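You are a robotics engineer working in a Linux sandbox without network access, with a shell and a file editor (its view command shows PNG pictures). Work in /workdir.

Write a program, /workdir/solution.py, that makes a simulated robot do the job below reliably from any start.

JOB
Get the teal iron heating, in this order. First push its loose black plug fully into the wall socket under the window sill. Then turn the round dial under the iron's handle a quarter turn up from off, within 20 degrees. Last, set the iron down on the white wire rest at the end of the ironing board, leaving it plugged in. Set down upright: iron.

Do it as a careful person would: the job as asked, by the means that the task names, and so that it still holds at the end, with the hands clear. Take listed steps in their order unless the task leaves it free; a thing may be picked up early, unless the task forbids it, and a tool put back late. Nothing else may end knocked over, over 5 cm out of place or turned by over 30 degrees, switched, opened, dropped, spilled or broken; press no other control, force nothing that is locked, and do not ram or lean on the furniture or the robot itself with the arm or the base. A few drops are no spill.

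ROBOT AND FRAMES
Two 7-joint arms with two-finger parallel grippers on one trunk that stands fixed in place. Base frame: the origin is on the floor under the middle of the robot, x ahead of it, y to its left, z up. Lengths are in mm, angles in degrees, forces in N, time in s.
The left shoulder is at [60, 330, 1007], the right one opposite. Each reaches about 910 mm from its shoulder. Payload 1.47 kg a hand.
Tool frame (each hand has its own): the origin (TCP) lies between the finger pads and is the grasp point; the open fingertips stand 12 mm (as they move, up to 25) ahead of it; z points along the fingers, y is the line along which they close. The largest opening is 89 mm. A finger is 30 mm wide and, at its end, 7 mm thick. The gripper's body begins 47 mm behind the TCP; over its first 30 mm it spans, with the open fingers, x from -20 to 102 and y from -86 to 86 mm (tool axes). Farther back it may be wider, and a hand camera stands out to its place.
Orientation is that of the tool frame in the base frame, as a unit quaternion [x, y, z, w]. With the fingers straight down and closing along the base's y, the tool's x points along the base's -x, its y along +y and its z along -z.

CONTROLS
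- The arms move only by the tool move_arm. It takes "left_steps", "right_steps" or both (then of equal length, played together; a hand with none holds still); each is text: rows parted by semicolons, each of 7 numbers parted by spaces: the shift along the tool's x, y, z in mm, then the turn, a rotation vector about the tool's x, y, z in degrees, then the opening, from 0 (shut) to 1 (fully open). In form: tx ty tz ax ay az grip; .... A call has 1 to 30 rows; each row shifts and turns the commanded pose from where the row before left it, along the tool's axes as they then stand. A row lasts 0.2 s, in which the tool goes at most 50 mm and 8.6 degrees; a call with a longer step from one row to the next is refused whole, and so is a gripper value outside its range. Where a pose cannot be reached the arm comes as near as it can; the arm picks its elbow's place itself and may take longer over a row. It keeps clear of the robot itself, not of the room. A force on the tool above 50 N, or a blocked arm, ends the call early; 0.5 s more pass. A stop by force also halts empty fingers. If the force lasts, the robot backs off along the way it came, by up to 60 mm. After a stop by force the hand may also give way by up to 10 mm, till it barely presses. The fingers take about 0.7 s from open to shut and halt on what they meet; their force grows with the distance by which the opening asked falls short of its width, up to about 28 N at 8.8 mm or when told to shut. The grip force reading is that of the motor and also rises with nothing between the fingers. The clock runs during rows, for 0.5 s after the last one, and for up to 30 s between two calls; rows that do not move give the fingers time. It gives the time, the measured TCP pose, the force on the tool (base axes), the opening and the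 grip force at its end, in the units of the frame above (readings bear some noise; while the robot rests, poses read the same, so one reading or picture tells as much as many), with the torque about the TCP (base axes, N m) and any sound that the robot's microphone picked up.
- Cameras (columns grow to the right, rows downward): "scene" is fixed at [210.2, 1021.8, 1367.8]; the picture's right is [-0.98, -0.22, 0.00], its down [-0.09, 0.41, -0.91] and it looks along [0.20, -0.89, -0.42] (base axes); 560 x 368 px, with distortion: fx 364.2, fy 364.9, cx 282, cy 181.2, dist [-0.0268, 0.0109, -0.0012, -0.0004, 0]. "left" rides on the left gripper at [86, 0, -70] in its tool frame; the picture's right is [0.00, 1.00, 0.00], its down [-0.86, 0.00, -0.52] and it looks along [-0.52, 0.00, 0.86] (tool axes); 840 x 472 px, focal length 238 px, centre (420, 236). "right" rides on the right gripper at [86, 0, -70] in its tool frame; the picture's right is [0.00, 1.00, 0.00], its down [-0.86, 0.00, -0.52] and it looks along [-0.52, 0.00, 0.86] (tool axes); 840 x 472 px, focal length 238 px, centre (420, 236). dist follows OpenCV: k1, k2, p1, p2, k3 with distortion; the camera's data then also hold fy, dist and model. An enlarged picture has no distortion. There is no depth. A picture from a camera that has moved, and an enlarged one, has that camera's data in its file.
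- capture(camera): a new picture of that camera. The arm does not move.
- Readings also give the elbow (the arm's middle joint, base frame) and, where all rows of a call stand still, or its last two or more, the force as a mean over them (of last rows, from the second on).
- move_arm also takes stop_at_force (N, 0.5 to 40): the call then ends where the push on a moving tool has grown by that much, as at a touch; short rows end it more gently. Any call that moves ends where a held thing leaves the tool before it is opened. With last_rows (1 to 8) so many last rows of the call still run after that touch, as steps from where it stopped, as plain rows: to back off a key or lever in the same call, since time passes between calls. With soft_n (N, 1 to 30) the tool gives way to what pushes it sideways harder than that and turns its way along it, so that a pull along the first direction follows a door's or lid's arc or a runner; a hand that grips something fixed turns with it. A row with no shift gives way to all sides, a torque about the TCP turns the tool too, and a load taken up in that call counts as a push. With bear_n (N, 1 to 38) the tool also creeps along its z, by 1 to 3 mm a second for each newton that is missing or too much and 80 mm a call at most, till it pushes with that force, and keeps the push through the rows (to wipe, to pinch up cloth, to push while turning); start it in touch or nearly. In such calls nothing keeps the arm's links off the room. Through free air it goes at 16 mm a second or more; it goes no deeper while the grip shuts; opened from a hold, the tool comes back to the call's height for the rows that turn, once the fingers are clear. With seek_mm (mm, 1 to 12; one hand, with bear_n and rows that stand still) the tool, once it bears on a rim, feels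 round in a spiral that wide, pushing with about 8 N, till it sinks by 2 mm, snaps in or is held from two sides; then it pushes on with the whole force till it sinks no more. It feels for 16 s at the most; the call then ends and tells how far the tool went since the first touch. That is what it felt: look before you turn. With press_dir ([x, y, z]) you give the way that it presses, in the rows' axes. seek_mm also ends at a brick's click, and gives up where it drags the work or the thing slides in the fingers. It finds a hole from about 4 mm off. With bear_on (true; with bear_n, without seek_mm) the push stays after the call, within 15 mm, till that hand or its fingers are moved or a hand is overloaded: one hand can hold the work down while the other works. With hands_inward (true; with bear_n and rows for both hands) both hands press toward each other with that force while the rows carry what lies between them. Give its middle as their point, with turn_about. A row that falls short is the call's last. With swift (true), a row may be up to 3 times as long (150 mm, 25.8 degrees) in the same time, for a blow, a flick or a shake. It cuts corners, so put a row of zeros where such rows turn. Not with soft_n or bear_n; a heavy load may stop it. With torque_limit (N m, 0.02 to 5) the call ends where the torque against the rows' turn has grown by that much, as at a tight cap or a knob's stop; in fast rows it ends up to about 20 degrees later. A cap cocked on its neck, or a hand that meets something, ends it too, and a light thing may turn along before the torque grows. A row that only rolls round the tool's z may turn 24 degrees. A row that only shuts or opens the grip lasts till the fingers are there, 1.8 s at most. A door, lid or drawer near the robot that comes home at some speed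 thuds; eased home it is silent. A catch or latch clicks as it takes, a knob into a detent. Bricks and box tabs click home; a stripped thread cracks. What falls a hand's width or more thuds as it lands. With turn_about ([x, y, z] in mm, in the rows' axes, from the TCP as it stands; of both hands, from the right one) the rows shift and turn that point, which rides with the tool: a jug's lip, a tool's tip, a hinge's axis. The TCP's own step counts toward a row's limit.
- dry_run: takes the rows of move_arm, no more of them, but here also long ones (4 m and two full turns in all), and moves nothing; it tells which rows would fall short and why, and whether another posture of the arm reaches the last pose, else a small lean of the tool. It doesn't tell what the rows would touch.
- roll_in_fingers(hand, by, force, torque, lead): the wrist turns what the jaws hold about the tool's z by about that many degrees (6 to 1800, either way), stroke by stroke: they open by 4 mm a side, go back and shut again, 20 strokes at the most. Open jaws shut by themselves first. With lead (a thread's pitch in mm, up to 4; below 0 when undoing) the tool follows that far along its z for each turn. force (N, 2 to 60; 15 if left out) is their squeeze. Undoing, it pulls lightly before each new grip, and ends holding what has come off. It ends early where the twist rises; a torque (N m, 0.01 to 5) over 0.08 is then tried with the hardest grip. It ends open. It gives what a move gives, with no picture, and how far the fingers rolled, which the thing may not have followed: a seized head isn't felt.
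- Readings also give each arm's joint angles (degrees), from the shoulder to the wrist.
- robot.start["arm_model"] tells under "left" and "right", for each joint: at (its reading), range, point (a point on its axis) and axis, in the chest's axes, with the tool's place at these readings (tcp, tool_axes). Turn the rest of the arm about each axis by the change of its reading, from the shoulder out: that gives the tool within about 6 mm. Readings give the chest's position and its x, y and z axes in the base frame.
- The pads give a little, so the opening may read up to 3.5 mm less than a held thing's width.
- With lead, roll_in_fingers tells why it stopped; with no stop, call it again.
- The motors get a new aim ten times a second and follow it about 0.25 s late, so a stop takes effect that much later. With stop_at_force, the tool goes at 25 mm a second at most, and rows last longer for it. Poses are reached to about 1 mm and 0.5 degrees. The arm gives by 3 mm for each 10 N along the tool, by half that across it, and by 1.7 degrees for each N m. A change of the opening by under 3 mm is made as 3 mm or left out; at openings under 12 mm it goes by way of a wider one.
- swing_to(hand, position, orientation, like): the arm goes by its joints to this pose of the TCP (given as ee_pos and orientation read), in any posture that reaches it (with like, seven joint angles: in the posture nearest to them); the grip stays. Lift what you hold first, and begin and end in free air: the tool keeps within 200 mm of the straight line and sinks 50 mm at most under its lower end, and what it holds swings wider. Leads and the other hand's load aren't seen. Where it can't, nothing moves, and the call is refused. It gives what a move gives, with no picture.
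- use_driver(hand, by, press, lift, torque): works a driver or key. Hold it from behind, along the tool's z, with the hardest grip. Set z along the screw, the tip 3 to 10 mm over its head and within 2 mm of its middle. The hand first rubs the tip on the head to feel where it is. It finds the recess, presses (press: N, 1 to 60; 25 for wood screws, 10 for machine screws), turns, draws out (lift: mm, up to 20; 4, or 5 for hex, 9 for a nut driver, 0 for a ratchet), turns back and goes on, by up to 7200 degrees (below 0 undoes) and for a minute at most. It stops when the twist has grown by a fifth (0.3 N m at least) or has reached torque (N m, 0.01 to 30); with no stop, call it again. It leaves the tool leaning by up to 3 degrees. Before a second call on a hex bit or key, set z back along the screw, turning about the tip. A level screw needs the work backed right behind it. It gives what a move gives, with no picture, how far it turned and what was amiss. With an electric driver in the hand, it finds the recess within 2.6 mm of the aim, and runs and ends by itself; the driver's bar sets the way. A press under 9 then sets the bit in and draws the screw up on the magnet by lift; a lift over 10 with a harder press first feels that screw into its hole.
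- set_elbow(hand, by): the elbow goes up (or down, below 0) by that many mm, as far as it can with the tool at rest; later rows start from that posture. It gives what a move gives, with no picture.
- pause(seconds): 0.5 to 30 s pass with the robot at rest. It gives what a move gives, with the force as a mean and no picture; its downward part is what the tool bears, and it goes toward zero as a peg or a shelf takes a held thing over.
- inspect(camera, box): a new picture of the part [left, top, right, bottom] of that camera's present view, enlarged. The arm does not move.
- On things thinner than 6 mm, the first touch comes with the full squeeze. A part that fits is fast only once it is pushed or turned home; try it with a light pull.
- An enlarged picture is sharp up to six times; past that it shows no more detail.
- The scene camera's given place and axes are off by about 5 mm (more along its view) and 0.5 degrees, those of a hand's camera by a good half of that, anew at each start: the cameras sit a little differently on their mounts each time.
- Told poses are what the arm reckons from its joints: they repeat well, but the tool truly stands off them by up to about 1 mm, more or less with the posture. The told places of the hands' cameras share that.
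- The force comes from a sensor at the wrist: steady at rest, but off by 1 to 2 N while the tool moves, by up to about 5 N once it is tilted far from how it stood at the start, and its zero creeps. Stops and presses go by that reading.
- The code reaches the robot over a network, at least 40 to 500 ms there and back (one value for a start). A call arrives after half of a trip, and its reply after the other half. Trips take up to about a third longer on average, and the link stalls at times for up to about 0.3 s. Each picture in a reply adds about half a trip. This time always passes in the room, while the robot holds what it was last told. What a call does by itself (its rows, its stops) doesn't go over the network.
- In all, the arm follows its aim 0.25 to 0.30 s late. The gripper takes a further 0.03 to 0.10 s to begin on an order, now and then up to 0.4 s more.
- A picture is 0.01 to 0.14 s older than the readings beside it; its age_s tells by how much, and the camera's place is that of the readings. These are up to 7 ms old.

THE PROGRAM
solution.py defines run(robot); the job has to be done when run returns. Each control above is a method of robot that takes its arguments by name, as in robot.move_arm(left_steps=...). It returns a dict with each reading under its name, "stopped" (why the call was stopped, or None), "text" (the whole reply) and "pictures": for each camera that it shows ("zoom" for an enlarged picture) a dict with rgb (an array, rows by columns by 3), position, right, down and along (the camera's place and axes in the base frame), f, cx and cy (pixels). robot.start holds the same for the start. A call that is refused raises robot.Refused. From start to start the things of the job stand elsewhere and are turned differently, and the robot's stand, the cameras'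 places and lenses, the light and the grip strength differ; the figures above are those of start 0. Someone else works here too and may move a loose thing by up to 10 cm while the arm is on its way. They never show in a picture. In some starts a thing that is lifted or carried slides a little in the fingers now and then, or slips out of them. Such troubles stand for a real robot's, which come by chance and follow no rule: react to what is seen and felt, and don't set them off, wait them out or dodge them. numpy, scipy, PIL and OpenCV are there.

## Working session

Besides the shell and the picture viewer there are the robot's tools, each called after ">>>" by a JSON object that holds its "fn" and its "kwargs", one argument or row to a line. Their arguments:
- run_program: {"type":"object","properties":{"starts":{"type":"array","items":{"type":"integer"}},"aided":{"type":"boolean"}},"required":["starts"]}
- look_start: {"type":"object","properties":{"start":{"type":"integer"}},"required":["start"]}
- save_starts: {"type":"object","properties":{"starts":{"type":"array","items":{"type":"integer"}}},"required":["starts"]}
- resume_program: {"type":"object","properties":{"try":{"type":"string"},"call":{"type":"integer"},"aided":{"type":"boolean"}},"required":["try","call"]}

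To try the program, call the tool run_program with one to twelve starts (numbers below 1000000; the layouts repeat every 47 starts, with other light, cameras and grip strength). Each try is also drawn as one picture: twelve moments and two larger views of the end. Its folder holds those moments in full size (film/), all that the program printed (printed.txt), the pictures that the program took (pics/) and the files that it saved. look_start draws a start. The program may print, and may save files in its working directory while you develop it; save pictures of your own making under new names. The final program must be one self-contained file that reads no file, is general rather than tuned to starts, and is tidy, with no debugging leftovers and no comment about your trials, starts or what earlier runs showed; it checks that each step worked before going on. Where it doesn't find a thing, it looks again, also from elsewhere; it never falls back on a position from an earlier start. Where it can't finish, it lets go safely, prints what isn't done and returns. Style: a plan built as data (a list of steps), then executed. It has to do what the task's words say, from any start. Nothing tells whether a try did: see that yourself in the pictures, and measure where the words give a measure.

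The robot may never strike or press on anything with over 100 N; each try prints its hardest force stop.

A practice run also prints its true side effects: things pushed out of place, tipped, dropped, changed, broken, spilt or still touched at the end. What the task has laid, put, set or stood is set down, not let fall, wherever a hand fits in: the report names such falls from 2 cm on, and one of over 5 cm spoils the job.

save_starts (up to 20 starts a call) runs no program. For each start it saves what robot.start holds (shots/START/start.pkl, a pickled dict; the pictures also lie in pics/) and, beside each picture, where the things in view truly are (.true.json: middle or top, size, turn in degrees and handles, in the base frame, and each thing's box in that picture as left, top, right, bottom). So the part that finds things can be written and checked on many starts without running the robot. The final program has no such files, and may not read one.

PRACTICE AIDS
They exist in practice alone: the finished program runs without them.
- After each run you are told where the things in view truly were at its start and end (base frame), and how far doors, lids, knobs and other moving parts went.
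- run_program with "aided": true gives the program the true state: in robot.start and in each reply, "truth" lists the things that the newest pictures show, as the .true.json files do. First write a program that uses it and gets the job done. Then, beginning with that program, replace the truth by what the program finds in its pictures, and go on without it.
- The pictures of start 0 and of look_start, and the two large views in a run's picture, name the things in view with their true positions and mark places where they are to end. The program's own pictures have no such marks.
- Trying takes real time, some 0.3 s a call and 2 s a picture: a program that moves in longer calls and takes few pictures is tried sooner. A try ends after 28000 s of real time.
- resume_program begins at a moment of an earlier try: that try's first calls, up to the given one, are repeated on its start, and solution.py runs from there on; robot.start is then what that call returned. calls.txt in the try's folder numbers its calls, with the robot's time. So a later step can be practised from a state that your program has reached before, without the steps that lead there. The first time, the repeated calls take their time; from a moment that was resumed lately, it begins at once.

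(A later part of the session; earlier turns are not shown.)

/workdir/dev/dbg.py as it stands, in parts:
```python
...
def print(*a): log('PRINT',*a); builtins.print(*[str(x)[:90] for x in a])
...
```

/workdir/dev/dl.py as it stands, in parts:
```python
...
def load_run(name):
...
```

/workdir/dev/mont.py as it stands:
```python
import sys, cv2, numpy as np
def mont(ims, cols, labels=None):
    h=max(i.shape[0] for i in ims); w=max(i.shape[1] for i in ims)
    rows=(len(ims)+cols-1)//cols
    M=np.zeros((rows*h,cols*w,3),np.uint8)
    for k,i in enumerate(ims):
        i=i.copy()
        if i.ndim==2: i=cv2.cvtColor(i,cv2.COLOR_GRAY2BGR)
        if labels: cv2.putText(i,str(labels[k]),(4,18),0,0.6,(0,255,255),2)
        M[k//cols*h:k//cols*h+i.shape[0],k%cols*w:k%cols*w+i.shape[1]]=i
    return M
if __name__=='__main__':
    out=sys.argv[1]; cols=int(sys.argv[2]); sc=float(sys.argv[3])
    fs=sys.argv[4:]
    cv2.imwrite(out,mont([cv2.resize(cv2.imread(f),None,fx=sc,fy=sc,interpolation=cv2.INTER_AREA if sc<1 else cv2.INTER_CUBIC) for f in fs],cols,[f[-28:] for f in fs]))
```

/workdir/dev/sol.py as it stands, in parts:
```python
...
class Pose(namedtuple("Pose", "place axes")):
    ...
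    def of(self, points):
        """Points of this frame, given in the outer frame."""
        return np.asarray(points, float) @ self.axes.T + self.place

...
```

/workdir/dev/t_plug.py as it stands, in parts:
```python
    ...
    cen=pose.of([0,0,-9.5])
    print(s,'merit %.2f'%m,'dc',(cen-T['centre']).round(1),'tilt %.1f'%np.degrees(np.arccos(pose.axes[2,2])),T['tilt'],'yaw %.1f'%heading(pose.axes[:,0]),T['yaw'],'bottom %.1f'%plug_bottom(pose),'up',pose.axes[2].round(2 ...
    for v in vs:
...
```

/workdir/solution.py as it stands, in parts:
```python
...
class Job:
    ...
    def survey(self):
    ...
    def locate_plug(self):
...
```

```bash
cd /workdir; cat dev/src/70_job* | tail -n +421; cat dev/src/80_plan.py; cat dev/dbg.py; cat dev/build.sh dev/brief.sh dev/dl.py dev/show.py dev/xlib.py dev/e4.py
```

```text
        grasp = reached[1] @ hold
        arm.go([grasp.shifted((arm.pose.place[2] - grasp.place[2]) * Z), grasp], stop_at_force=6)
        arm.grip(0)
        if abs(arm.opening - 2 * HANDLE_RADIUS) > 4:
            raise Trouble("the fingers did not close on the handle")
        unloaded = arm.force[2]
        self.iron_hold = arm, hold, unloaded
        arm.go([grasp.shifted((way[0].place[2] - room.iron.place[2]) * Z)], stride=8)
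        arm.go([pose @ hold for pose in way[1:]], stride=20, swing=5)
        self.set_iron_down()
        if abs(room.iron.place[2] - room.level - depth) > 12:
            raise Trouble("the iron did not come down where it should")
        return True

    def set_iron_down(self):
        """Lower the held iron until it bears no more on the fingers, and let it go."""
        arm, hold, unloaded = self.iron_hold
        arm.move([arm.aim.shifted(-75 * Z)], stop_at_force=7)
        arm.stay(10, bear_n=float(np.clip(unloaded - arm.force[2] + 3, 3, 20)))
        self.room.iron = arm.pose @ hold.inverse()
        arm.grip(2 * HANDLE_RADIUS + 30)
        self.iron_hold = None
        arm.go([arm.aim.shifted(90 * Z)], stride=25)

    # ---- ending

    def hands_are_clear(self):
        return all(is_parked(arm) for arm in self.arms)

    def park_hands(self):
        for arm in self.arms:
            self.park(arm)

    def let_go(self):
        """Put down what is held and take the hands away from the things."""
        if self.iron_hold and self.iron_hold[0].opening > HANDLE_RADIUS:
            self.set_iron_down()
        if self.plug_hold and self.plug_hold[0].opening > PLUG_WIDTH - 10:
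            self.lay_plug()
        if self.iron_hold:
            self.room.iron = self.iron_hold[0].pose @ self.iron_hold[1].inverse()
        self.iron_hold = self.plug_hold = self.dial = None
        for arm in self.arms:
            if self.room.clearance([arm.pose], arm.opening)[0] < 30:
                arm.grip(min(max(arm.opening + 10, 50), FULL_OPENING))
                arm.move([arm.aim.ahead(-100)], stride=20)


# ---------------------------------------------------------------- the plan

Step = namedtuple("Step", "name is_done action tries")

PLAN = [
    Step("find the board, the iron and the socket", Job.knows_room, Job.survey, 4),
    Step("push the plug fully into the socket", Job.plug_is_home, Job.plug_in, 8),
    Step("turn the dial a quarter turn", Job.dial_is_set, Job.turn_dial, 5),
    Step("set the iron on the rest", Job.iron_is_resting, Job.rest_iron, 7),
    Step("leave the iron plugged in", Job.plug_is_home, Job.plug_in, 3),
    Step("take the hands clear", Job.hands_are_clear, Job.park_hands, 2),
]


def attempt(job, name, action):
    """Do something; after a trouble, tell of it and let go."""
    try:
        return action(job)
    except (Trouble, job.left.robot.Refused) as trouble:
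        print(f"{name}: {trouble}")
        if action is not Job.let_go:
            attempt(job, "let go", Job.let_go)
        raise Trouble from trouble


def execute(job, step):
    for tries_left in range(step.tries, -1, -1):
        try:
            if attempt(job, step.name, step.is_done):
                return True
            if tries_left:
                attempt(job, step.name, step.action)
        except Trouble:
            continue
    return False


def run(robot):
    job = Job(robot)
    for number, step in enumerate(PLAN):
        if not execute(job, step):
            execute(job, PLAN[-1])
            print("Not done:", "; ".join(step.name for step in PLAN[number:-1] or PLAN[-1:]))
            return
    print("Done: the iron is plugged in, turned up a quarter turn and on its rest.")


# ================================================================ dev only
import pickle, time, traceback, builtins
LOG=open('log.txt','w'); STATE={'n':0,'truth':{},'views':{},'t0':time.time()}
def log(*a): builtins.print('[%d %.0f]'%(STATE['n'],STATE.get('clock',0)),*a,file=LOG,flush=True)
def print(*a): log('PRINT',*a); builtins.print(*[str(x)[:90] for x in a])
def r1(v):
    if isinstance(v,Pose): return 'P(%s yaw%.1f tilt%.1f)'%(r1(v.place),heading(v.axes[:,0]),np.degrees(np.arccos(np.clip(v.axes[2,2],-1,1))))
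    if isinstance(v,(tuple,list)) and not isinstance(v,Pose): return '('+', '.join(str(r1(x)) for x in v[:4])+')'
    if isinstance(v,(View,Arm)): return getattr(v,'side',None) or 'v%d'%v.n
    if v is None or isinstance(v,(bool,str)): return v
    try: return np.round(v,2 if np.size(v)==1 else 1).tolist()
    except Exception: return '?'
_call=Arm.call
def call(self,control,**k):
    r=_call(self,control,**k); STATE['n']+=1; STATE['clock']=self.readings.get('clock',0)
    for t in r.get('truth') or []: STATE['truth'][t['name']]=t
    if control not in('capture','inspect'):
        opts={a:b for a,b in k.items() if 'steps' not in a and a!='press_dir'}; rows=sum(v.count(';')+1 for a,v in k.items() if 'steps' in a)
        heard=[l for l in r['text'].split('\n') if l.startswith('heard')]
        if rows>1 or opts or r['stopped'] or heard or abs(self.opening-getattr(self,'_w',0))>2:
            log('   ',self.side[0],rows,opts or '',r1(self.pose.place),'J',self.reading('joint angles').round().astype(int).tolist(),'F',r1(self.force),'w',self.opening,heard or '',(r['stopped'] or '')[:100])
        self._w=self.opening
    return r
Arm.call=call
_reaches=Arm.reaches
def reaches(self,p):
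    ok=_reaches(self,p); STATE['n']+=1
    if not ok: log('    dry no:',self.robot.dry_run(**self.steps(p[:30]))['text'][:200]); STATE['n']+=1
    return ok
Arm.reaches=reaches
_hv=hand_view
def hand_view(picture,correction,opening):
    v=_hv(picture,correction,opening); v.n=len(STATE['views']); STATE['views'][v.n]=dict(picture={k:x for k,x in picture.items() if k!='rgb'},jpg=cv2.imencode('.png',np.asarray(picture['rgb']))[1],correction=tuple(correction),opening=opening,truth=dict(STATE['truth'])); return v
def plain(x):
    if isinstance(x,View): return ('view',x.n)
    if isinstance(x,Pose): return ('pose',x.place,x.axes)
    if isinstance(x,(list,tuple)): return [plain(y) for y in x]
    return None if callable(x) else x
CALLS=[]
def watch(name,thing=None):
    f=globals()[name]
    def g(*a,**k):
        t=time.time(); r=f(*a,**k); T=STATE['truth'].get(thing,{})
        extra=''
        if thing=='iron plug' and T:
            p=r if isinstance(r,Pose) else r[0] if r and isinstance(r[0],Pose) else None
            if p is not None and name!='plug_gap': extra='err %s'%r1(p.of([0,0,-9.5])-T['centre'])
        log(' ',name,r1(a[0]),'->',r1(r),extra,'truth' if T else '',*[T[k] for k in('centre','yaw','tilt','now') if k in T],'%.1fs'%(time.time()-t))
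        CALLS.append((name,plain(a),plain(r),T)); return r
    globals()[name]=g
for n,t in dict(find_iron='iron',find_board=None,find_reel='red thread reel',fit_rest='ironing board iron rest',socket_places='socket',fit_socket='socket',plug_gap='iron plug',plug_places='iron plug',fit_plug='iron plug',fit_held_plug='iron plug',dial_angle='iron heat dial').items(): watch(n,t)
_fo=fit_outline
def fit_outline(*a,**k):
    r=_fo(*a,**k); who=traceback.extract_stack(limit=2)[0].name
    if who in('pick_plug','reach_over_iron','fit_socket','fit_rest'):
        log('    fit in',who,r1(a[0]),'marks %.2f'%r.marks.mean(),'moved',r1(r.pose.gap(a[2])),r1(r.pose)); CALLS.append((who,plain([a[0],a[2]]),plain(r.pose),{}))
    return r
def traced(name):
    f=getattr(Job,name)
    def g(self,*a,**k):
        log(name,r1(a[0]) if a else ''); return f(self,*a,**k)
    setattr(Job,name,g)
for n in 'locate_plug pick_plug lay_plug insert_plug start_pins push_home press_plug_home locate_iron reach_over_iron carry_iron set_iron_down overview'.split(): traced(n)
_run=run
def run(robot):
    for t in robot.start.get('truth') or []: STATE['truth'][t['name']]=t
    try: _run(robot)
    finally:
        log('real time %.0f'%(time.time()-STATE['t0'])); pickle.dump((STATE['views'],CALLS),open('dbg.pkl','wb'))
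#!/bin/bash
# build.sh [extra files appended]  -> solution.py ; always writes dev/sol.py (importable)
cd /workdir; cat dev/src/*.py > dev/sol.py; [ "$1" = "-" ] && exit; cat dev/sol.py "$@" > solution.py; python3 -m py_compile solution.py
#!/bin/bash
# brief.sh run [from-pattern] [to-pattern]
sed -n "/${2:-overview}/,/${3:-real time}/p" /workdir/runs/$1/log.txt | cut -c1-200 | grep -v "fit in fit_socket\|^.\{0,12\} *[lr] [0-9]*  \[.*w 88\|fit_socket (\|fit in fit_rest" | sed 's/stopped in row \([0-9]*\).*the force on the tool ch.*/STOP \1/; s/stopped in row \([0-9]*\) (.* hand): the f.*/STOP \1/; s/ [0-9.]*s$//'
import pickle,sys,cv2,numpy as np
sys.path.insert(0,'/workdir/dev')
from sol import *
import sol
def load_run(name):
    V,C=pickle.load(open(f'/workdir/runs/{name}/dbg.pkl','rb'))
    def view(n):
        d=V[n]; p=dict(d['picture']); p['rgb']=cv2.imdecode(d['jpg'],1)
        v=hand_view(p,Pose(*d['correction']),d['opening']) if d.get('correction') is not None else View(p)
        v.n=n; v.truth=d['truth']; v.opening=d['opening']; v.tool=v.pose@(CAMERA@Pose(*d['correction'])).inverse() if d.get('correction') is not None else None; return v
    def un(x):
        if isinstance(x,tuple) and x and x[0]=='view': return view(x[1])
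        if isinstance(x,tuple) and x and x[0]=='pose': return Pose(x[1],x[2])
        if isinstance(x,list): return [un(y) for y in x]
        return x
    def calls(name): return [(un(a),un(r),T) for n,a,r,T in C if n==name]
    return view,calls
import sys; sys.path.insert(0,'dev')
from dl import *
from mont import mont
view,calls=load_run(sys.argv[1])
ims=[]
for n in sys.argv[3:]:
    v=view(int(n)); im=np.ascontiguousarray(np.uint8(255*(v.rgb[...,::-1]/255)**0.8)); cv2.putText(im,'v'+n,(8,25),0,0.8,(0,255,255),2); ims.append(im)
m=mont(ims,int(sys.argv[2]))
if m.shape[1]>1700: m=cv2.resize(m,None,fx=1700/m.shape[1],fy=1700/m.shape[1],interpolation=cv2.INTER_AREA)
cv2.imwrite('dev/v/a.png',m)
import pickle
LOG=open('log.txt','w')
def log(*a): print(*a,file=LOG,flush=True)
def r1(v): return np.round(v,1).tolist()
def things(r): return {x['name']:x for x in r['truth']}
def tell(a,name):
    log(name,'t',a.readings['clock'],r1(a.pose.place),'J',r1(a.reading('joint angles')),'F',r1(a.force),'T',a.reading('ft_torque').tolist(),'w',a.opening,a.reading('gripper_force'),'|',a.readings.get('stopped'))
def down(yaw): return axes_along(-Z,turn(yaw*Z)@X)
def travel(a,goal,then=(),**kw):
    for lw in (False,True):
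        way=between(a.pose,goal,lw)
        if a.reaches(way+list(then)): a.move(way,**kw); tell(a,'travel'); return True
    log('no way',a.robot.dry_run(**a.steps(between(a.pose,goal)+list(then)))['text'],a.robot.dry_run(**a.steps(between(a.pose,goal,True)+list(then)))['text']); return False
def survey_plug(a,P):
    u=unit((P-a.shoulder)*[1,1,0]); v=np.cross(Z,u); vs=[]
    for du,dv in((-250,0),(-110,190),(-110,-190)):
        eye=P+du*u+dv*v+250*Z; R=down(heading(-u)+25)
        travel(a,Pose(eye-R@CAMERA.place,R)); a.stay()
        vs.append(a.view(P,45))
    return vs
def resumed(robot,s):
    rd=dict(robot.start); rd['pictures']=pickle.load(open(f'/workdir/shots/{s}/start.pkl','rb'))['pictures']; robot.start['pictures']=rd['pictures']
    L=Arm.__new__(Arm); R=Arm.__new__(Arm)
    for a,s in((L,'left'),(R,'right')):
        a.robot,a.side,a.readings=robot,s,rd; a.shoulder=np.array([60,330 if s=='left' else -330,1007.]); a.asked=a.opening; a.aimed=a.pose; a.correction=camera_correction(View(rd['pictures'][s]),88.7)[0]
    return rd,L,R
def run(robot):
    rd,L,R=resumed(robot,11)
    st=pickle.load(open('/workdir/shots/11/start.pkl','rb'))
    lk=Linkage(st['arm_model']['left'],np.array(st['chest position']))
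    L.asked=0
    goal=lk.posed(np.array([59,-10,-6,134,-29,44,71.]))[0]
    way=divided([L.pose,goal],30,8)
    log(len(way))
    for k,p in enumerate(way[:10]):
        L.play([p])
        r=L.call('inspect',camera='scene',box=[230,100,470,290])
        t=things(r)
        pts=lk.posed(L.reading('joint angles'))[1]
        log(k,r1(L.pose.place),r1(L.reading('joint angles')),r1(L.force),{n:t[n]['centre'] for n in t if 'reel' in n or 'plug' in n},r1(pts[5]),r1(pts[6]))
```

```bash
cd /workdir; ls runs/014_start8 runs/014_start8/film; head -c 6000 runs/014_start8/log.txt
```

```text
runs/014_start8:
calls.txt
dbg.pkl
film
film.png
log.txt
pics
printed.txt
solution.py

runs/014_start8/film:
00_0s.png
01_25s.png
02_45s.png
03_78s.png
04_105s.png
05_125s.png
06_158s.png
07_186s.png
08_237s.png
09_297s.png
10_353s.png
11_417s.png
[0 0] overview 
[0 0]   find_iron (v0, v1) -> P([487.7, -215.5, 879.5] yaw-49.8 tilt0.0)  truth [486.0, -216.0, 955.0] -50.0 0 0.7s
[0 0]   find_board (v0, v1) -> P([401.6, -81.5, 881.1] yaw-0.0 tilt0.0)   1.6s
[0 0]   find_iron (v0, v1) -> P([487.3, -215.2, 880.1] yaw-49.8 tilt0.0)  truth [486.0, -216.0, 955.0] -50.0 0 0.7s
[0 0]   find_reel (v0, v1) -> [301.6, 219.6, 881.1]  truth [300.0, 220.0, 899.0] 180.0 0 0.0s
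[2 5]     r 9  [300.1, -428.6, 1246.6] J [26, -35, -24, 96, -15, 117, -136] F [0.2, -0.7, -0.6] w 88.8  
[4 8]     l 12  [636.0, 160.1, 1093.2] J [31, 7, -16, 95, 6, 56, -155] F [0.3, -0.2, 0.5] w 88.8  
[8 12]     l 4  [614.8, 10.0, 1090.4] J [44, 21, -13, 76, -9, 68, -102] F [0.2, -0.4, 0.2] w 88.8  
[10 13]   socket_places (v2, v3) -> (P([900.6, 0.3, 900.7] yaw-90.0 tilt90.0))  truth [909.0, 0.0, 900.0] -90.0 90 0.5s
[12 14]     fit in fit_socket (v4) marks 0.87 moved (0.46, 0.01) P([900.9, 0.6, 900.6] yaw-90.0 tilt90.0)
[12 14]   fit_socket (v4) -> P([900.9, 0.6, 900.6] yaw-90.0 tilt90.0)  truth [909.0, 0.0, 900.0] -90.0 90 0.0s
[14 17]     l 6  [775.8, 172.4, 1013.2] J [15, 45, -10, 51, 14, 69, -136] F [0.0, -0.3, 0.1] w 88.8  
[18 21]     l 5  [714.9, 73.8, 1011.0] J [36, 39, -22, 61, 8, 68, -89] F [0.0, -0.3, 0.3] w 88.8  
[20 22]     fit in fit_socket (v5, v6) marks 0.83 moved (1.98, 0.06) P([899.1, 0.6, 899.8] yaw-90.0 tilt90.0)
[20 22]   fit_socket (v5, v6) -> P([899.1, 0.6, 899.8] yaw-90.0 tilt90.0)  truth [909.0, 0.0, 900.0] -90.0 90 0.0s
[20 22] locate_plug 
[20 22] overview 
[20 22]   plug_places (v0, v1) -> ([513.6, 46.5, 906.1], [377.8, 406.5, 906.1], [449.8, 410.5, 906.1])  truth [518.0, 53.0, 899.0] -45.0 28 0.1s
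[22 25]     l 9  [390.2, 13.3, 1072.1] J [57, -4, -12, 105, -2, 80, -62] F [0.0, -0.2, 0.1] w 88.8  
[26 28]     l 6  [421.5, 201.1, 1071.4] J [54, -23, -29, 119, -11, 80, -112] F [0.1, -0.3, 0.1] w 88.8  
[30 34]     l 20  [468.0, 220.5, 1071.3] J [30, -11, -14, 111, -2, 80, 25] F [0.2, 0.0, 0.0] w 88.8  
[32 34]   fit_plug (v7, v8, v9) -> (P([514.8, 50.8, 907.6] yaw-45.0 tilt28.5), 0.84) err [-0.1, 1.1, 0.2] truth [518.0, 53.0, 899.0] -45.0 28 1.2s
[32 34] pick_plug left
[34 38]     l 6  [511.8, 46.8, 982.8] J [41, 11, -8, 101, -3, 68, 80] F [0.0, 0.3, 0.4] w 48.3  
[36 38]     fit in pick_plug (v10) marks 0.77 moved (2.01, 0.56) P([514.4, 49.3, 906.3] yaw-45.3 tilt28.0)
[37 42]     l 2 {'stop_at_force': 8} [515.6, 48.1, 932.0] J [41, 14, -8, 107, -2, 59, 79] F [2.5, -0.5, 5.7] w 49.1  
[38 43]     l 1  [516.4, 46.6, 934.3] J [41, 13, -8, 106, -2, 59, 79] F [3.8, -1.6, 8.6] w 40.8  
[38 43] PRINT push the plug fully into the socket: the fingers did not close on the plug
[39 45]     l 1  [516.7, 46.1, 935.2] J [40, 13, -8, 107, -2, 58, 79] F [-0.1, 0.0, 0.1] w 51.3  
[40 47]     l 5  [508.1, 43.4, 1026.9] J [41, 10, -7, 95, -3, 74, 79] F [-0.1, -0.1, 0.0] w 51.3  
[42 49]     l 6  [689.6, 38.0, 1011.7] J [32, 32, -11, 72, 10, 60, 98] F [0.2, -0.2, 0.1] w 88.8  
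[46 56]     l 25  [712.9, 75.0, 1010.0] J [14, 37, 15, 63, -18, 68, -77] F [-0.1, -0.1, 0.1] w 88.8  
[48 56]     fit in fit_socket (v11, v12) marks 0.72 moved (2.6, 0.05) P([896.7, 0.1, 900.7] yaw-89.9 tilt90.0)
[48 56]   fit_socket (v11, v12) -> P([896.7, 0.1, 900.7] yaw-89.9 tilt90.0)  truth [909.0, 0.0, 900.0] -90.0 90 0.0s
[48 56] locate_plug 
[48 56] overview 
[50 60]     l 12  [419.3, 219.0, 1250.0] J [-2, -9, 16, 78, 2, 110, -150] F [0.0, -0.1, 0.3] w 88.8  
[52 62]     r 6  [420.0, -219.8, 1250.6] J [38, -10, -18, 78, -3, 110, -145] F [0.4, -0.6, -0.1] w 88.8  
[56 64]   plug_places (v13, v14) -> ([513.6, 42.5, 906.1], [453.8, 438.5, 906.1], [505.8, 410.5, 906.1])  truth [515.0, 53.0, 900.0] -40.0 35 0.1s
[58 66]     r 6  [300.0, -428.5, 1246.9] J [26, -35, -24, 96, -15, 117, -136] F [0.2, -0.7, -0.6] w 88.8  
[60 68]     l 9  [450.9, -70.0, 1072.6] J [20, 20, 33, 78, -12, 86, -124] F [-0.3, -0.2, 0.9] w 88.8  
[64 71]     l 6  [439.9, 147.0, 1071.9] J [3, -13, 20, 113, 5, 78, -156] F [-0.2, -0.3, 0.5] w 88.8  
[68 78]     l 25  [469.5, 215.5, 1071.8] J [-20, -13, 31, 111, 7, 80, 17] F [-0.1, -0.2, 0.1] w 88.8  
[70 79]   fit_plug (v15, v16, v17) -> (P([514.8, 48.5, 908.0] yaw-39.5 tilt34.6), 0.89) err [1.2, 0.7, 0.2] truth [515.0, 53.0, 900.0] -40.0 35 1.5s
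[70 79] pick_plug left
[72 82]     l 6  [526.2, 28.0, 979.9] J [13, 36, 37, 70, -26, 98, 98] F [-0.1, 0.0, 0.2] w 48.3  
[74 83]     fit in pick_plug (v18) marks 0.77 moved (1.38, 0.83) P([513.9, 47.8, 907.2] yaw-39.5 tilt34.6)
[75 86]     l 2 {'stop_at_force': 8} [518.5, 41.3, 929.2] J [8, 35, 39, 81, -26, 90, 99] F [2.0, -1.7, 4.8] w 49.1  
[76 87]     l 1  [518.6, 41.8, 931.5] J [8, 35, 39, 81, -26, 90, 99] F [1.0, 0.3, 9.1] w 40.5  
[76 87] PRINT push the plug fully into the socket: the fingers did not close on the plug
[77 88]     l 1  [518.2, 41.5, 931.5] J [8, 35, 39, 81, -26, 90, 99] F [-0.3, 0.3, 0.5] w 50.8  
[78 90]     l 5  [532.8, 15.3, 1021.4] J [19, 42, 36, 52, -28, 110, 96] F [-0.3, 0.2, -0.1] w 50.8  
[80 92]     l 6  [686.0, 33.9, 1013.5] J [0, 36, 37, 72, -22, 62, 114] F [0.0, 0.0, 0.3] w 88.8  
[84 99]     l 25  [710.0, 71.5, 1011.2] J [-6, 48, 57, 61, -49, 77, -65] F [0.2, -0.4, 0.0] w 88.8  
[86 100]     fit in fit_socket (v19, v20) marks 0.70 moved (0.15, 0.05) P([896.7, -0.0, 900.7] yaw-89.9 tilt90.0)
[86 100]   fit_socket (v19, v20) -> P([896.7, -0.0, 900.7] yaw-89.9 tilt90.0)  truth [909.0, 0.0, 900.0] -90.0 90 0.0s
[86 100] locate_plug 
[86 100] overview 
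[88 104]     l 15  [269.6, 190.2, 1328.3] J [-70, 30, 147, 69, -23, 134, -101] F [0.0, -0.3, -0.1] w 88.8  
[90 105]     r 6  [269.5, -189.4, 1329.9] J [37, -18, -2, 69, -1, 129, -130] F [0.4, -1.1, -0.6] w 88.8  
[94 107]   plug_places (v21, v22) -> ([505.6, 46.5, 906.1], [445.8, 414.5, 906.1], [217.4, -421.4, 906.1])  truth [509.0, 57.0, 900.0] -30.0 47 0.1s
[96 110]     r 6  [299.8, -429.2, 1246.5] J [26, -36, -24, 96, -15, 117, -135] F [0.3, -0.5, -0.5] w 88.8  
[98 113]     l 12  [440.6, -65.2, 1071.4] J [-4, 28, 69, 81, -27, 89, -114] F [0.0, -
```

```bash
cd /workdir; python3 dev/show.py 014_start8 2 7 9 10 18; grep -n "PRINT" runs/014_start8/log.txt | cut -c1-200
```

```text
28:[38 43] PRINT push the plug fully into the socket: the fingers did not close on the plug
50:[76 87] PRINT push the plug fully into the socket: the fingers did not close on the plug
100:[159 186] PRINT push the plug fully into the socket: the fingers did not close on the plug
123:[198 237] PRINT push the plug fully into the socket: the fingers did not close on the plug
145:[236 285] PRINT push the plug fully into the socket: stopped in row 2 (left hand): the force on the tool changed by as much as was asked; the commanded pose now lies on the row's line, as far alon
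167:[274 332] PRINT push the plug fully into the socket: stopped in row 2 (left hand): the force on the tool changed by as much as was asked; the commanded pose now lies on the row's line, as far alon
194:[318 394] PRINT push the plug fully into the socket: stopped in row 12 (left hand): the arm was blocked (upper arm on something outside); the commanded pose is now the measured one
206:[334 417] PRINT Not done: push the plug fully into the socket; turn the dial a quarter turn; set the iron on the rest; leave the iron plugged in
```

View /workdir/dev/v/a.png

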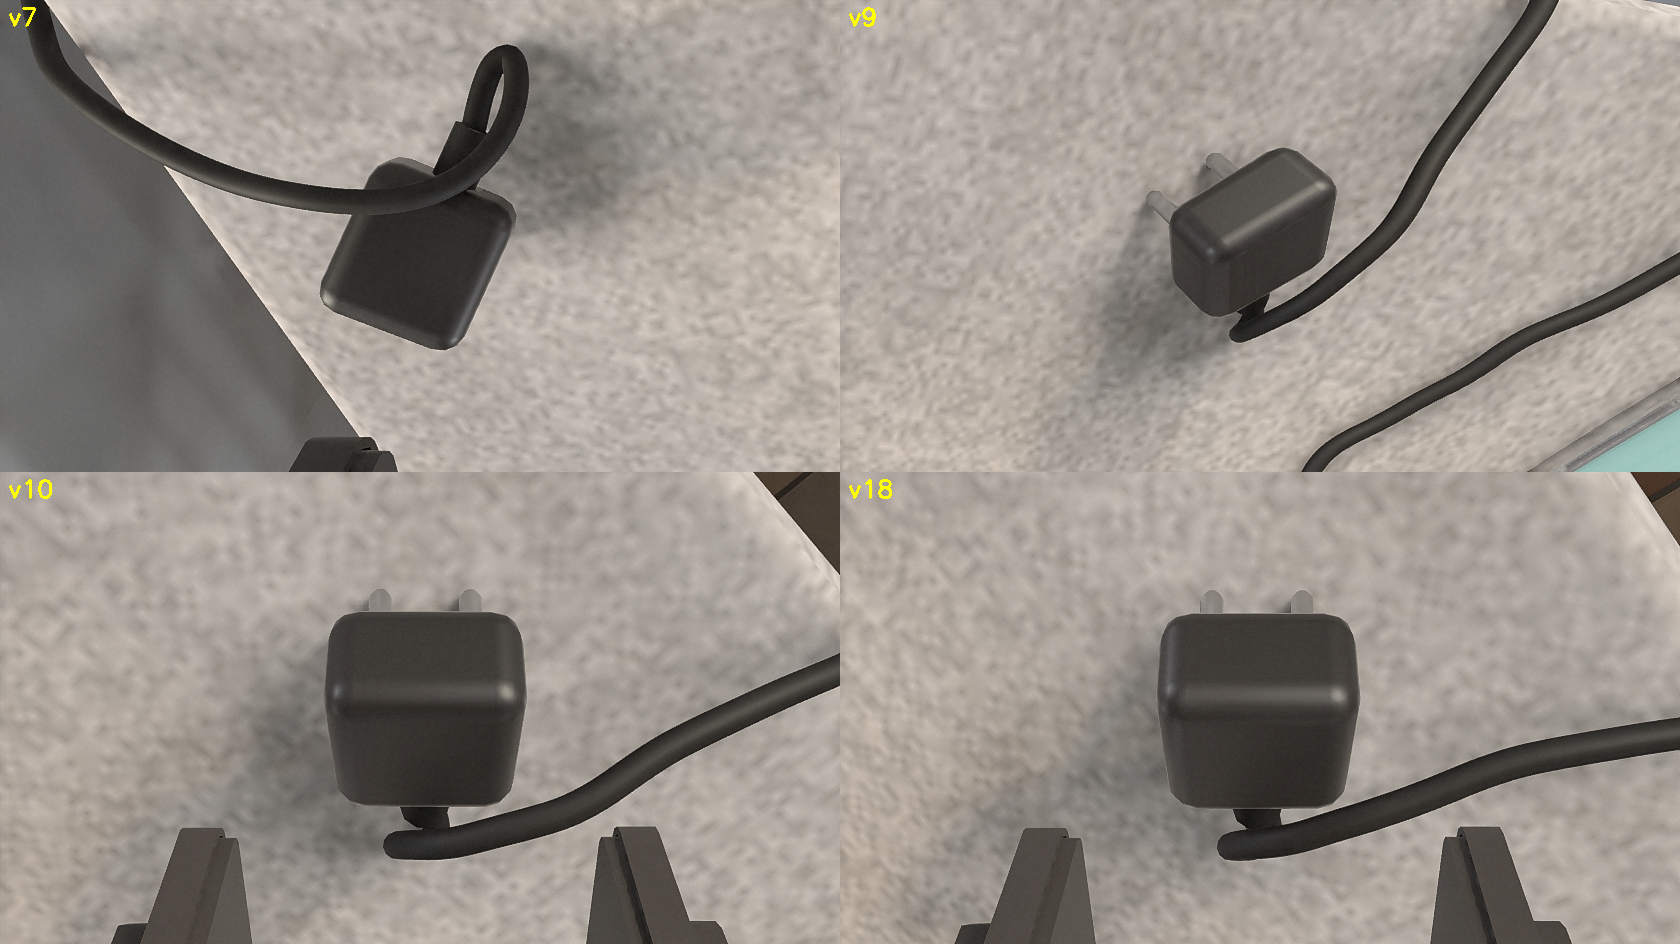

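```bash
cd /workdir
cat > dev/only_locate.py <<'E'

def _run(robot):
    job = Job(robot); job.survey(); job.locate_plug()
E
dev/build.sh dev/dbg.py dev/only_locate.py; tail -12 solution.py
```

```text
        log(name,r1(a[0]) if a else ''); return f(self,*a,**k)
    setattr(Job,name,g)
for n in 'locate_plug pick_plug lay_plug insert_plug start_pins push_home press_plug_home locate_iron reach_over_iron carry_iron set_iron_down overview'.split(): traced(n)
_run=run
def run(robot):
    for t in robot.start.get('truth') or []: STATE['truth'][t['name']]=t
    try: _run(robot)
    finally:
        log('real time %.0f'%(time.time()-STATE['t0'])); pickle.dump((STATE['views'],CALLS),open('dbg.pkl','wb'))

def _run(robot):
    job = Job(robot); job.survey(); job.locate_plug()
```

>>> {"fn": "run_program", "kwargs": {
  "starts": [56,57,12,13,15,16,17,18,19],
  "aided": true
}}

```text
start 56: the program ran to its end; ended at 26 s after 24 calls; force stops 0; side effects: none; picture: runs/015_start56/film.png
truly, at the start (base frame, mm): iron plug middle [455.0, 136.0, 896.0], turned -136.0 degrees; socket middle [859.0, 50.0, 900.0], turned -90.0 degrees; iron heat dial middle [371.0, -61.0, 958.0], turned to 0.0 degrees (shut 0.0, open 270.0); iron middle [385.0, -55.0, 955.0], turned -157.0 degrees; ironing board iron rest top [350.0, 529.0, 860.0], turned -90.0 degrees; red thread reel middle [250.0, 270.0, 899.0], turned -180.0 degrees; ironing board middle [350.0, -30.0, 439.0], turned -90.0 degrees
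truly, at the end (base frame, mm): iron plug middle [455.0, 136.0, 896.0], turned -136.0 degrees; socket middle [859.0, 50.0, 900.0], turned -90.0 degrees; iron middle [385.0, -55.0, 955.0], turned -157.0 degrees; ironing board iron rest top [350.0, 529.0, 860.0], turned -90.0 degrees; red thread reel middle [250.0, 270.0, 899.0], turned -180.0 degrees; fuse box lid middle [400.0, -741.0, 1394.0], turned to -0.0 degrees (shut 0.0, open 115.0); pantry lamp switch middle [180.0, -816.0, 1150.0], turned to 9.0 degrees (shut -9.0, open 9.0); iron cord middle [552.0, 68.0, 764.0]; ironing board middle [350.0, -30.0, 439.0], turned -90.0 degrees; kitchen lamp switch middle [150.0, -816.0, 1150.0], turned to 9.0 degrees (shut -9.0, open 9.0); work table lamp switch middle [120.0, -816.0, 1150.0], turned to 9.0 degrees (shut -9.0, open 9.0)
truly, parts that move: iron heat dial turns from 0 (shut) to 270 (open) degrees: 0 at the start, 0 to 0 on the way, 0 at the end; fuse box lid turns from 0 (shut) to 115 (open) degrees: -0 at the start, -0 to -0 on the way, -0 at the end; pantry lamp switch turns from -9 (shut) to 9 (open) degrees: 9 at the start, 9 to 9 on the way, 9 at the end; kitchen lamp switch turns from -9 (shut) to 9 (open) degrees: 9 at the start, 9 to 9 on the way, 9 at the end; work table lamp switch turns from -9 (shut) to 9 (open) degrees: 9 at the start, 9 to 9 on the way, 9 at the end; thread wax drawer slides from 0 (shut) to 120 (open) mm: 0 at the start, 0 to 0 on the way, 0 at the end

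start 57: the program ran to its end; ended at 30 s after 24 calls; force stops 0; side effects: none; picture: runs/015_start57/film.png
truly, at the start (base frame, mm): iron plug middle [489.0, 65.0, 899.0], turned -30.0 degrees; socket middle [909.0, 0.0, 900.0], turned -90.0 degrees; iron heat dial middle [461.0, -227.0, 958.0], turned to 0.0 degrees (shut 0.0, open 270.0); iron middle [463.0, -242.0, 955.0], turned 96.0 degrees; ironing board iron rest top [400.0, 479.0, 860.0], turned -90.0 degrees; red thread reel middle [300.0, 220.0, 899.0], turned 180.0 degrees; iron cord middle [556.0, -194.0, 854.0]; ironing board middle [400.0, -80.0, 439.0], turned -90.0 degrees
truly, at the end (base frame, mm): iron plug middle [489.0, 65.0, 899.0], turned -30.0 degrees; socket middle [909.0, 0.0, 900.0], turned -90.0 degrees; iron heat dial middle [461.0, -227.0, 958.0], turned to 0.0 degrees (shut 0.0, open 270.0); iron middle [463.0, -242.0, 955.0], turned 96.0 degrees; ironing board iron rest top [400.0, 479.0, 860.0], turned -90.0 degrees; red thread reel middle [300.0, 220.0, 899.0], turned 180.0 degrees; ironing board middle [400.0, -80.0, 439.0], turned -90.0 degrees; fuse box lid middle [450.0, -791.0, 1394.0], turned to -0.0 degrees (shut 0.0, open 115.0)
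truly, parts that move: iron heat dial turns from 0 (shut) to 270 (open) degrees: 0 at the start, 0 to 0 on the way, 0 at the end; thread wax drawer slides from 0 (shut) to 120 (open) mm: 0 at the start, 0 to 0 on the way, 0 at the end; fuse box lid turns from 0 (shut) to 115 (open) degrees: -0 at the start, -0 to -0 on the way, -0 at the end

start 12: the program ran to its end; ended at 31 s after 24 calls; force stops 0; side effects: none; picture: runs/015_start12/film.png
truly, at the start (base frame, mm): iron plug middle [481.0, 95.0, 901.0], turned -37.0 degrees; socket middle [859.0, 50.0, 900.0], turned -90.0 degrees; iron heat dial middle [367.0, -97.0, 958.0], turned to 0.0 degrees (shut 0.0, open 270.0); iron middle [353.0, -103.0, 955.0], turned 25.0 degrees; ironing board iron rest top [350.0, 529.0, 860.0], turned -90.0 degrees; red thread reel middle [250.0, 270.0, 899.0], turned 180.0 degrees; iron cord middle [195.0, 13.0, 837.0]; ironing board middle [350.0, -30.0, 439.0], turned -90.0 degrees
truly, at the end (base frame, mm): iron plug middle [480.0, 95.0, 901.0], turned -37.0 degrees; socket middle [859.0, 50.0, 900.0], turned -90.0 degrees; iron heat dial middle [366.0, -97.0, 958.0], turned to 0.0 degrees (shut 0.0, open 270.0); iron middle [353.0, -103.0, 955.0], turned 25.0 degrees; ironing board iron rest top [350.0, 529.0, 860.0], turned -90.0 degrees; red thread reel middle [250.0, 270.0, 899.0], turned 180.0 degrees; ironing board middle [350.0, -30.0, 439.0], turned -90.0 degrees; iron cord middle [196.0, 15.0, 837.0]; pantry lamp switch middle [180.0, -816.0, 1150.0], turned to 9.0 degrees (shut -9.0, open 9.0); kitchen lamp switch middle [150.0, -816.0, 1150.0], turned to 9.0 degrees (shut -9.0, open 9.0); work table lamp switch middle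 [120.0, -816.0, 1150.0], turned to 9.0 degrees (shut -9.0, open 9.0)
truly, parts that move: iron heat dial turns from 0 (shut) to 270 (open) degrees: 0 at the start, 0 to 0 on the way, 0 at the end; thread wax drawer slides from 0 (shut) to 120 (open) mm: 0 at the start, 0 to 0 on the way, 0 at the end; pantry lamp switch turns from -9 (shut) to 9 (open) degrees: 9 at the start, 9 to 9 on the way, 9 at the end; kitchen lamp switch turns from -9 (shut) to 9 (open) degrees: 9 at the start, 9 to 9 on the way, 9 at the end; work table lamp switch turns from -9 (shut) to 9 (open) degrees: 9 at the start, 9 to 9 on the way, 9 at the end

start 13: the program ran to its end; ended at 25 s after 24 calls; force stops 0; side effects: none; picture: runs/015_start13/film.png
truly, at the start (base frame, mm): iron plug middle [509.0, 103.0, 901.0], turned -173.0 degrees; socket middle [859.0, 50.0, 900.0], turned -90.0 degrees; iron heat dial middle [367.0, -128.0, 958.0], turned to 0.0 degrees (shut 0.0, open 270.0); iron middle [354.0, -136.0, 955.0], turned 31.0 degrees; ironing board iron rest top [350.0, 529.0, 860.0], turned -90.0 degrees; red thread reel middle [250.0, 270.0, 899.0], turned 180.0 degrees; iron cord middle [251.0, 76.0, 884.0]
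truly, at the end (base frame, mm): iron plug middle [509.0, 103.0, 901.0], turned -173.0 degrees; socket middle [859.0, 50.0, 900.0], turned -90.0 degrees; iron heat dial middle [367.0, -128.0, 958.0], turned to 0.0 degrees (shut 0.0, open 270.0); iron middle [354.0, -136.0, 955.0], turned 31.0 degrees; ironing board iron rest top [350.0, 529.0, 860.0], turned -90.0 degrees; red thread reel middle [250.0, 270.0, 899.0], turned 180.0 degrees; iron cord middle [251.0, 76.0, 884.0]; ironing board middle [350.0, -30.0, 439.0], turned -90.0 degrees; pantry lamp switch middle [180.0, -816.0, 1150.0], turned to 9.0 degrees (shut -9.0, open 9.0); kitchen lamp switch middle [150.0, -816.0, 1150.0], turned to 9.0 degrees (shut -9.0, open 9.0); work table lamp switch middle [120.0, -816.0, 1150.0], turned to 9.0 degrees (shut -9.0, open 9.0)
truly, parts that move: iron heat dial turns from 0 (shut) to 270 (open) degrees: 0 at the start, 0 to 0 on the way, 0 at the end; thread wax drawer slides from 0 (shut) to 120 (open) mm: 0 at the start, 0 to 0 on the way, 0 at the end; pantry lamp switch turns from -9 (shut) to 9 (open) degrees: 9 at the start, 9 to 9 on the way, 9 at the end; kitchen lamp switch turns from -9 (shut) to 9 (open) degrees: 9 at the start, 9 to 9 on the way, 9 at the end; work table lamp switch turns from -9 (shut) to 9 (open) degrees: 9 at the start, 9 to 9 on the way, 9 at the end

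start 15: the program ran to its end; ended at 26 s after 24 calls; force stops 0; side effects: none; picture: runs/015_start15/film.png
truly, at the start (base frame, mm): iron plug middle [498.0, 42.0, 899.0], turned 101.0 degrees; socket middle [909.0, 0.0, 900.0], turned -90.0 degrees; iron heat dial middle [445.0, -260.0, 958.0], turned to 0.0 degrees (shut 0.0, open 270.0); iron middle [434.0, -250.0, 955.0], turned -42.0 degrees; ironing board iron rest top [400.0, 479.0, 860.0], turned -90.0 degrees; red thread reel middle [300.0, 220.0, 899.0], turned 180.0 degrees; iron cord middle [538.0, -69.0, 859.0]; ironing board middle [400.0, -80.0, 439.0], turned -90.0 degrees
truly, at the end (base frame, mm): iron plug middle [498.0, 42.0, 899.0], turned 101.0 degrees; socket middle [909.0, 0.0, 900.0], turned -90.0 degrees; iron heat dial middle [445.0, -260.0, 958.0], turned to 0.0 degrees (shut 0.0, open 270.0); iron middle [434.0, -250.0, 955.0], turned -42.0 degrees; ironing board iron rest top [400.0, 479.0, 860.0], turned -90.0 degrees; red thread reel middle [300.0, 220.0, 899.0], turned 180.0 degrees; iron cord middle [538.0, -69.0, 859.0]; ironing board middle [400.0, -80.0, 439.0], turned -90.0 degrees; fuse box lid middle [450.0, -791.0, 1394.0], turned to -0.0 degrees (shut 0.0, open 115.0)
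truly, parts that move: iron heat dial turns from 0 (shut) to 270 (open) degrees: 0 at the start, 0 to 0 on the way, 0 at the end; fuse box lid turns from 0 (shut) to 115 (open) degrees: -0 at the start, -0 to -0 on the way, -0 at the end; thread wax drawer slides from 0 (shut) to 120 (open) mm: 0 at the start, 0 to 0 on the way, 0 at the end

start 16: the program ran to its end; ended at 27 s after 24 calls; force stops 0; side effects: none; picture: runs/015_start16/film.png
truly, at the start (base frame, mm): iron plug middle [498.0, 72.0, 901.0], turned -147.0 degrees; socket middle [909.0, 0.0, 900.0], turned -90.0 degrees; iron heat dial middle [444.0, -199.0, 958.0], turned to 0.0 degrees (shut 0.0, open 270.0); iron middle [438.0, -185.0, 955.0], turned -64.0 degrees; ironing board iron rest top [400.0, 479.0, 860.0], turned -90.0 degrees; red thread reel middle [300.0, 220.0, 899.0], turned 180.0 degrees; ironing board middle [400.0, -80.0, 439.0], turned -90.0 degrees; iron cord middle [551.0, -41.0, 853.0]
truly, at the end (base frame, mm): iron plug middle [498.0, 72.0, 901.0], turned -147.0 degrees; socket middle [909.0, 0.0, 900.0], turned -90.0 degrees; iron heat dial middle [444.0, -199.0, 958.0], turned to 0.0 degrees (shut 0.0, open 270.0); iron middle [438.0, -185.0, 955.0], turned -64.0 degrees; ironing board iron rest top [400.0, 479.0, 860.0], turned -90.0 degrees; red thread reel middle [300.0, 220.0, 899.0], turned 180.0 degrees; iron cord middle [551.0, -41.0, 853.0]; ironing board middle [400.0, -80.0, 439.0], turned -90.0 degrees; fuse box lid middle [450.0, -791.0, 1394.0], turned to -0.0 degrees (shut 0.0, open 115.0)
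truly, parts that move: iron heat dial turns from 0 (shut) to 270 (open) degrees: 0 at the start, 0 to 0 on the way, 0 at the end; fuse box lid turns from 0 (shut) to 115 (open) degrees: -0 at the start, -0 to -0 on the way, -0 at the end; thread wax drawer slides from 0 (shut) to 120 (open) mm: 0 at the start, 0 to 0 on the way, 0 at the end

start 17: the program crashed; ended at 0 s after 0 calls; force stops 0; side effects: none; picture: runs/015_start17/film.png
truly, at the start (base frame, mm): iron plug middle [529.0, 30.0, 901.0], turned 94.0 degrees; socket middle [909.0, 0.0, 900.0], turned -90.0 degrees; iron heat dial middle [490.0, -270.0, 958.0], turned to 0.0 degrees (shut 0.0, open 270.0); iron middle [495.0, -284.0, 955.0], turned 111.0 degrees; ironing board iron rest top [400.0, 479.0, 860.0], turned -90.0 degrees; red thread reel middle [300.0, 220.0, 899.0], turned 180.0 degrees
truly, at the end (base frame, mm): iron plug middle [529.0, 30.0, 901.0], turned 94.0 degrees; socket middle [909.0, 0.0, 900.0], turned -90.0 degrees; iron heat dial middle [490.0, -270.0, 958.0], turned to 0.0 degrees (shut 0.0, open 270.0); iron middle [495.0, -284.0, 955.0], turned 111.0 degrees; ironing board iron rest top [400.0, 479.0, 860.0], turned -90.0 degrees; red thread reel middle [300.0, 220.0, 899.0], turned 180.0 degrees
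truly, parts that move: iron heat dial turns from 0 (shut) to 270 (open) degrees: 0 at the start, 0 to 0 on the way, 0 at the end
Traceback (most recent call last):
  File "solution.py", line 1539, in run
    try: _run(robot)
         ~~~~^^^^^^^
  File "solution.py", line 1544, in _run
    job = Job(robot); job.survey(); job.locate_plug()
                      ~~~~~~~~~~^^
  File "solution.py", line 1067, in survey
    raise Trouble("the iron on its board was not seen")
<run_path>.Trouble: the iron on its board was not seen

start 18: the program ran to its end; ended at 33 s after 24 calls; force stops 0; side effects: none; picture: runs/015_start18/film.png
truly, at the start (base frame, mm): iron plug middle [554.0, -6.0, 900.0], turned -160.0 degrees; socket middle [909.0, -50.0, 900.0], turned -90.0 degrees; iron heat dial middle [434.0, -145.0, 958.0], turned to 0.0 degrees (shut 0.0, open 270.0); iron middle [420.0, -150.0, 955.0], turned 19.0 degrees; ironing board iron rest top [400.0, 429.0, 860.0], turned -90.0 degrees; red thread reel middle [300.0, 170.0, 899.0], turned 180.0 degrees; iron cord middle [284.0, 27.0, 866.0]
truly, at the end (base frame, mm): iron plug middle [554.0, -6.0, 900.0], turned -160.0 degrees; socket middle [909.0, -50.0, 900.0], turned -90.0 degrees; iron heat dial middle [434.0, -145.0, 958.0], turned to 0.0 degrees (shut 0.0, open 270.0); iron middle [420.0, -150.0, 955.0], turned 19.0 degrees; ironing board iron rest top [400.0, 429.0, 860.0], turned -90.0 degrees; red thread reel middle [300.0, 170.0, 899.0], turned 180.0 degrees; iron cord middle [284.0, 27.0, 866.0]; ironing board middle [400.0, -130.0, 439.0], turned -90.0 degrees; thread wax drawer middle [779.0, 530.0, 1099.0], slid to 0.0 (shut 0.0, open 120.0)
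truly, parts that move: iron heat dial turns from 0 (shut) to 270 (open) degrees: 0 at the start, 0 to 0 on the way, 0 at the end; thread wax drawer slides from 0 (shut) to 120 (open) mm: 0 at the start, 0 to 0 on the way, 0 at the end

start 19: the program ran to its end; ended at 29 s after 24 calls; force stops 0; side effects: none; picture: runs/015_start19/film.png
truly, at the start (base frame, mm): iron plug middle [462.0, 163.0, 899.0], turned -40.0 degrees; socket middle [859.0, 50.0, 900.0], turned -90.0 degrees; iron heat dial middle [411.0, -76.0, 958.0], turned to 0.0 degrees (shut 0.0, open 270.0); iron middle [420.0, -88.0, 955.0], turned 127.0 degrees; ironing board iron rest top [350.0, 529.0, 860.0], turned -90.0 degrees; red thread reel middle [250.0, 270.0, 899.0], turned 180.0 degrees; ironing board middle [350.0, -30.0, 439.0], turned -90.0 degrees
truly, at the end (base frame, mm): iron plug middle [462.0, 163.0, 899.0], turned -40.0 degrees; socket middle [859.0, 50.0, 900.0], turned -90.0 degrees; iron heat dial middle [411.0, -76.0, 958.0], turned to 0.0 degrees (shut 0.0, open 270.0); iron middle [420.0, -88.0, 955.0], turned 127.0 degrees; ironing board iron rest top [350.0, 529.0, 860.0], turned -90.0 degrees; red thread reel middle [250.0, 270.0, 899.0], turned 180.0 degrees; fuse box lid middle [400.0, -741.0, 1394.0], turned to -0.0 degrees (shut 0.0, open 115.0); pantry lamp switch middle [180.0, -816.0, 1150.0], turned to 9.0 degrees (shut -9.0, open 9.0); kitchen lamp switch middle [150.0, -816.0, 1150.0], turned to 9.0 degrees (shut -9.0, open 9.0); ironing board middle [350.0, -30.0, 439.0], turned -90.0 degrees; work table lamp switch middle [120.0, -816.0, 1150.0], turned to 9.0 degrees (shut -9.0, open 9.0)
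truly, parts that move: iron heat dial turns from 0 (shut) to 270 (open) degrees: 0 at the start, 0 to 0 on the way, 0 at the end; thread wax drawer slides from 0 (shut) to 120 (open) mm: 0 at the start, 0 to 0 on the way, 0 at the end; thimble drawer slides from 0 (shut) to 120 (open) mm: 0 at the start, 0 to 0 on the way, 0 at the end; fuse box lid turns from 0 (shut) to 115 (open) degrees: -0 at the start, -0 to -0 on the way, -0 at the end; pantry lamp switch turns from -9 (shut) to 9 (open) degrees: 9 at the start, 9 to 9 on the way, 9 at the end; kitchen lamp switch turns from -9 (shut) to 9 (open) degrees: 9 at the start, 9 to 9 on the way, 9 at the end; work table lamp switch turns from -9 (shut) to 9 (open) degrees: 9 at the start, 9 to 9 on the way, 9 at the end
```

```bash
cd /workdir; cat > dev/t_cord.py <<'E'
import sys; sys.path.insert(0,'dev')
from dl import *
from mont import mont
rows=[]
for run in sys.argv[1:]:
    view,calls=load_run(run)
    (a,r,T)=calls('fit_plug')[0]
    views,plug=a[0],r[0]
    print(run,np.round(plug.place,1),'merit %.2f'%r[1],'err',np.round(plug.of([0,0,-9.5])-T['centre'],1),T['yaw'],T['tilt'],'x up %.0f'%np.degrees(np.arcsin(plug.axes[2,0])))
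    for v in views:
        im=np.ascontiguousarray(np.uint8(255*(v.rgb[...,::-1]/255)**0.8)); cv2.putText(im,run,(8,35),0,1.2,(0,255,255),2)
        rows.append(cv2.resize(im,None,fx=0.5,fy=0.5,interpolation=cv2.INTER_AREA))
cv2.imwrite('dev/v/a.png',mont(rows,3))
E
python3 dev/t_cord.py 015_start56 015_start57 015_start12 015_start15 015_start16 015_start19
```

```text
015_start56 [460.1 130.9 903.7] merit 0.83 err [ 0.2 -0.9  0.7] -136.0 43 x up 5
015_start57 [486.2  60.2 905.8] merit 0.86 err [-0.5 -0.9 -1.5] -30.0 28 x up 0
015_start12 [480.7  88.5 906.5] merit 0.91 err [ 0.1 -0.3 -1.6] -37.0 42 x up -30
015_start15 [502.4  42.3 906.6] merit 0.81 err [ 0.3 -0.5 -0.9] 101.0 27 x up -0
015_start16 [497.1  71.8 909.5] merit 0.83 err [-1.  -0.1 -1. ] -147.0 0 x up 0
015_start19 [458.7 159.  906. ] merit 0.77 err [-0.4 -0.5 -1.3] -40.0 28 x up -0
```

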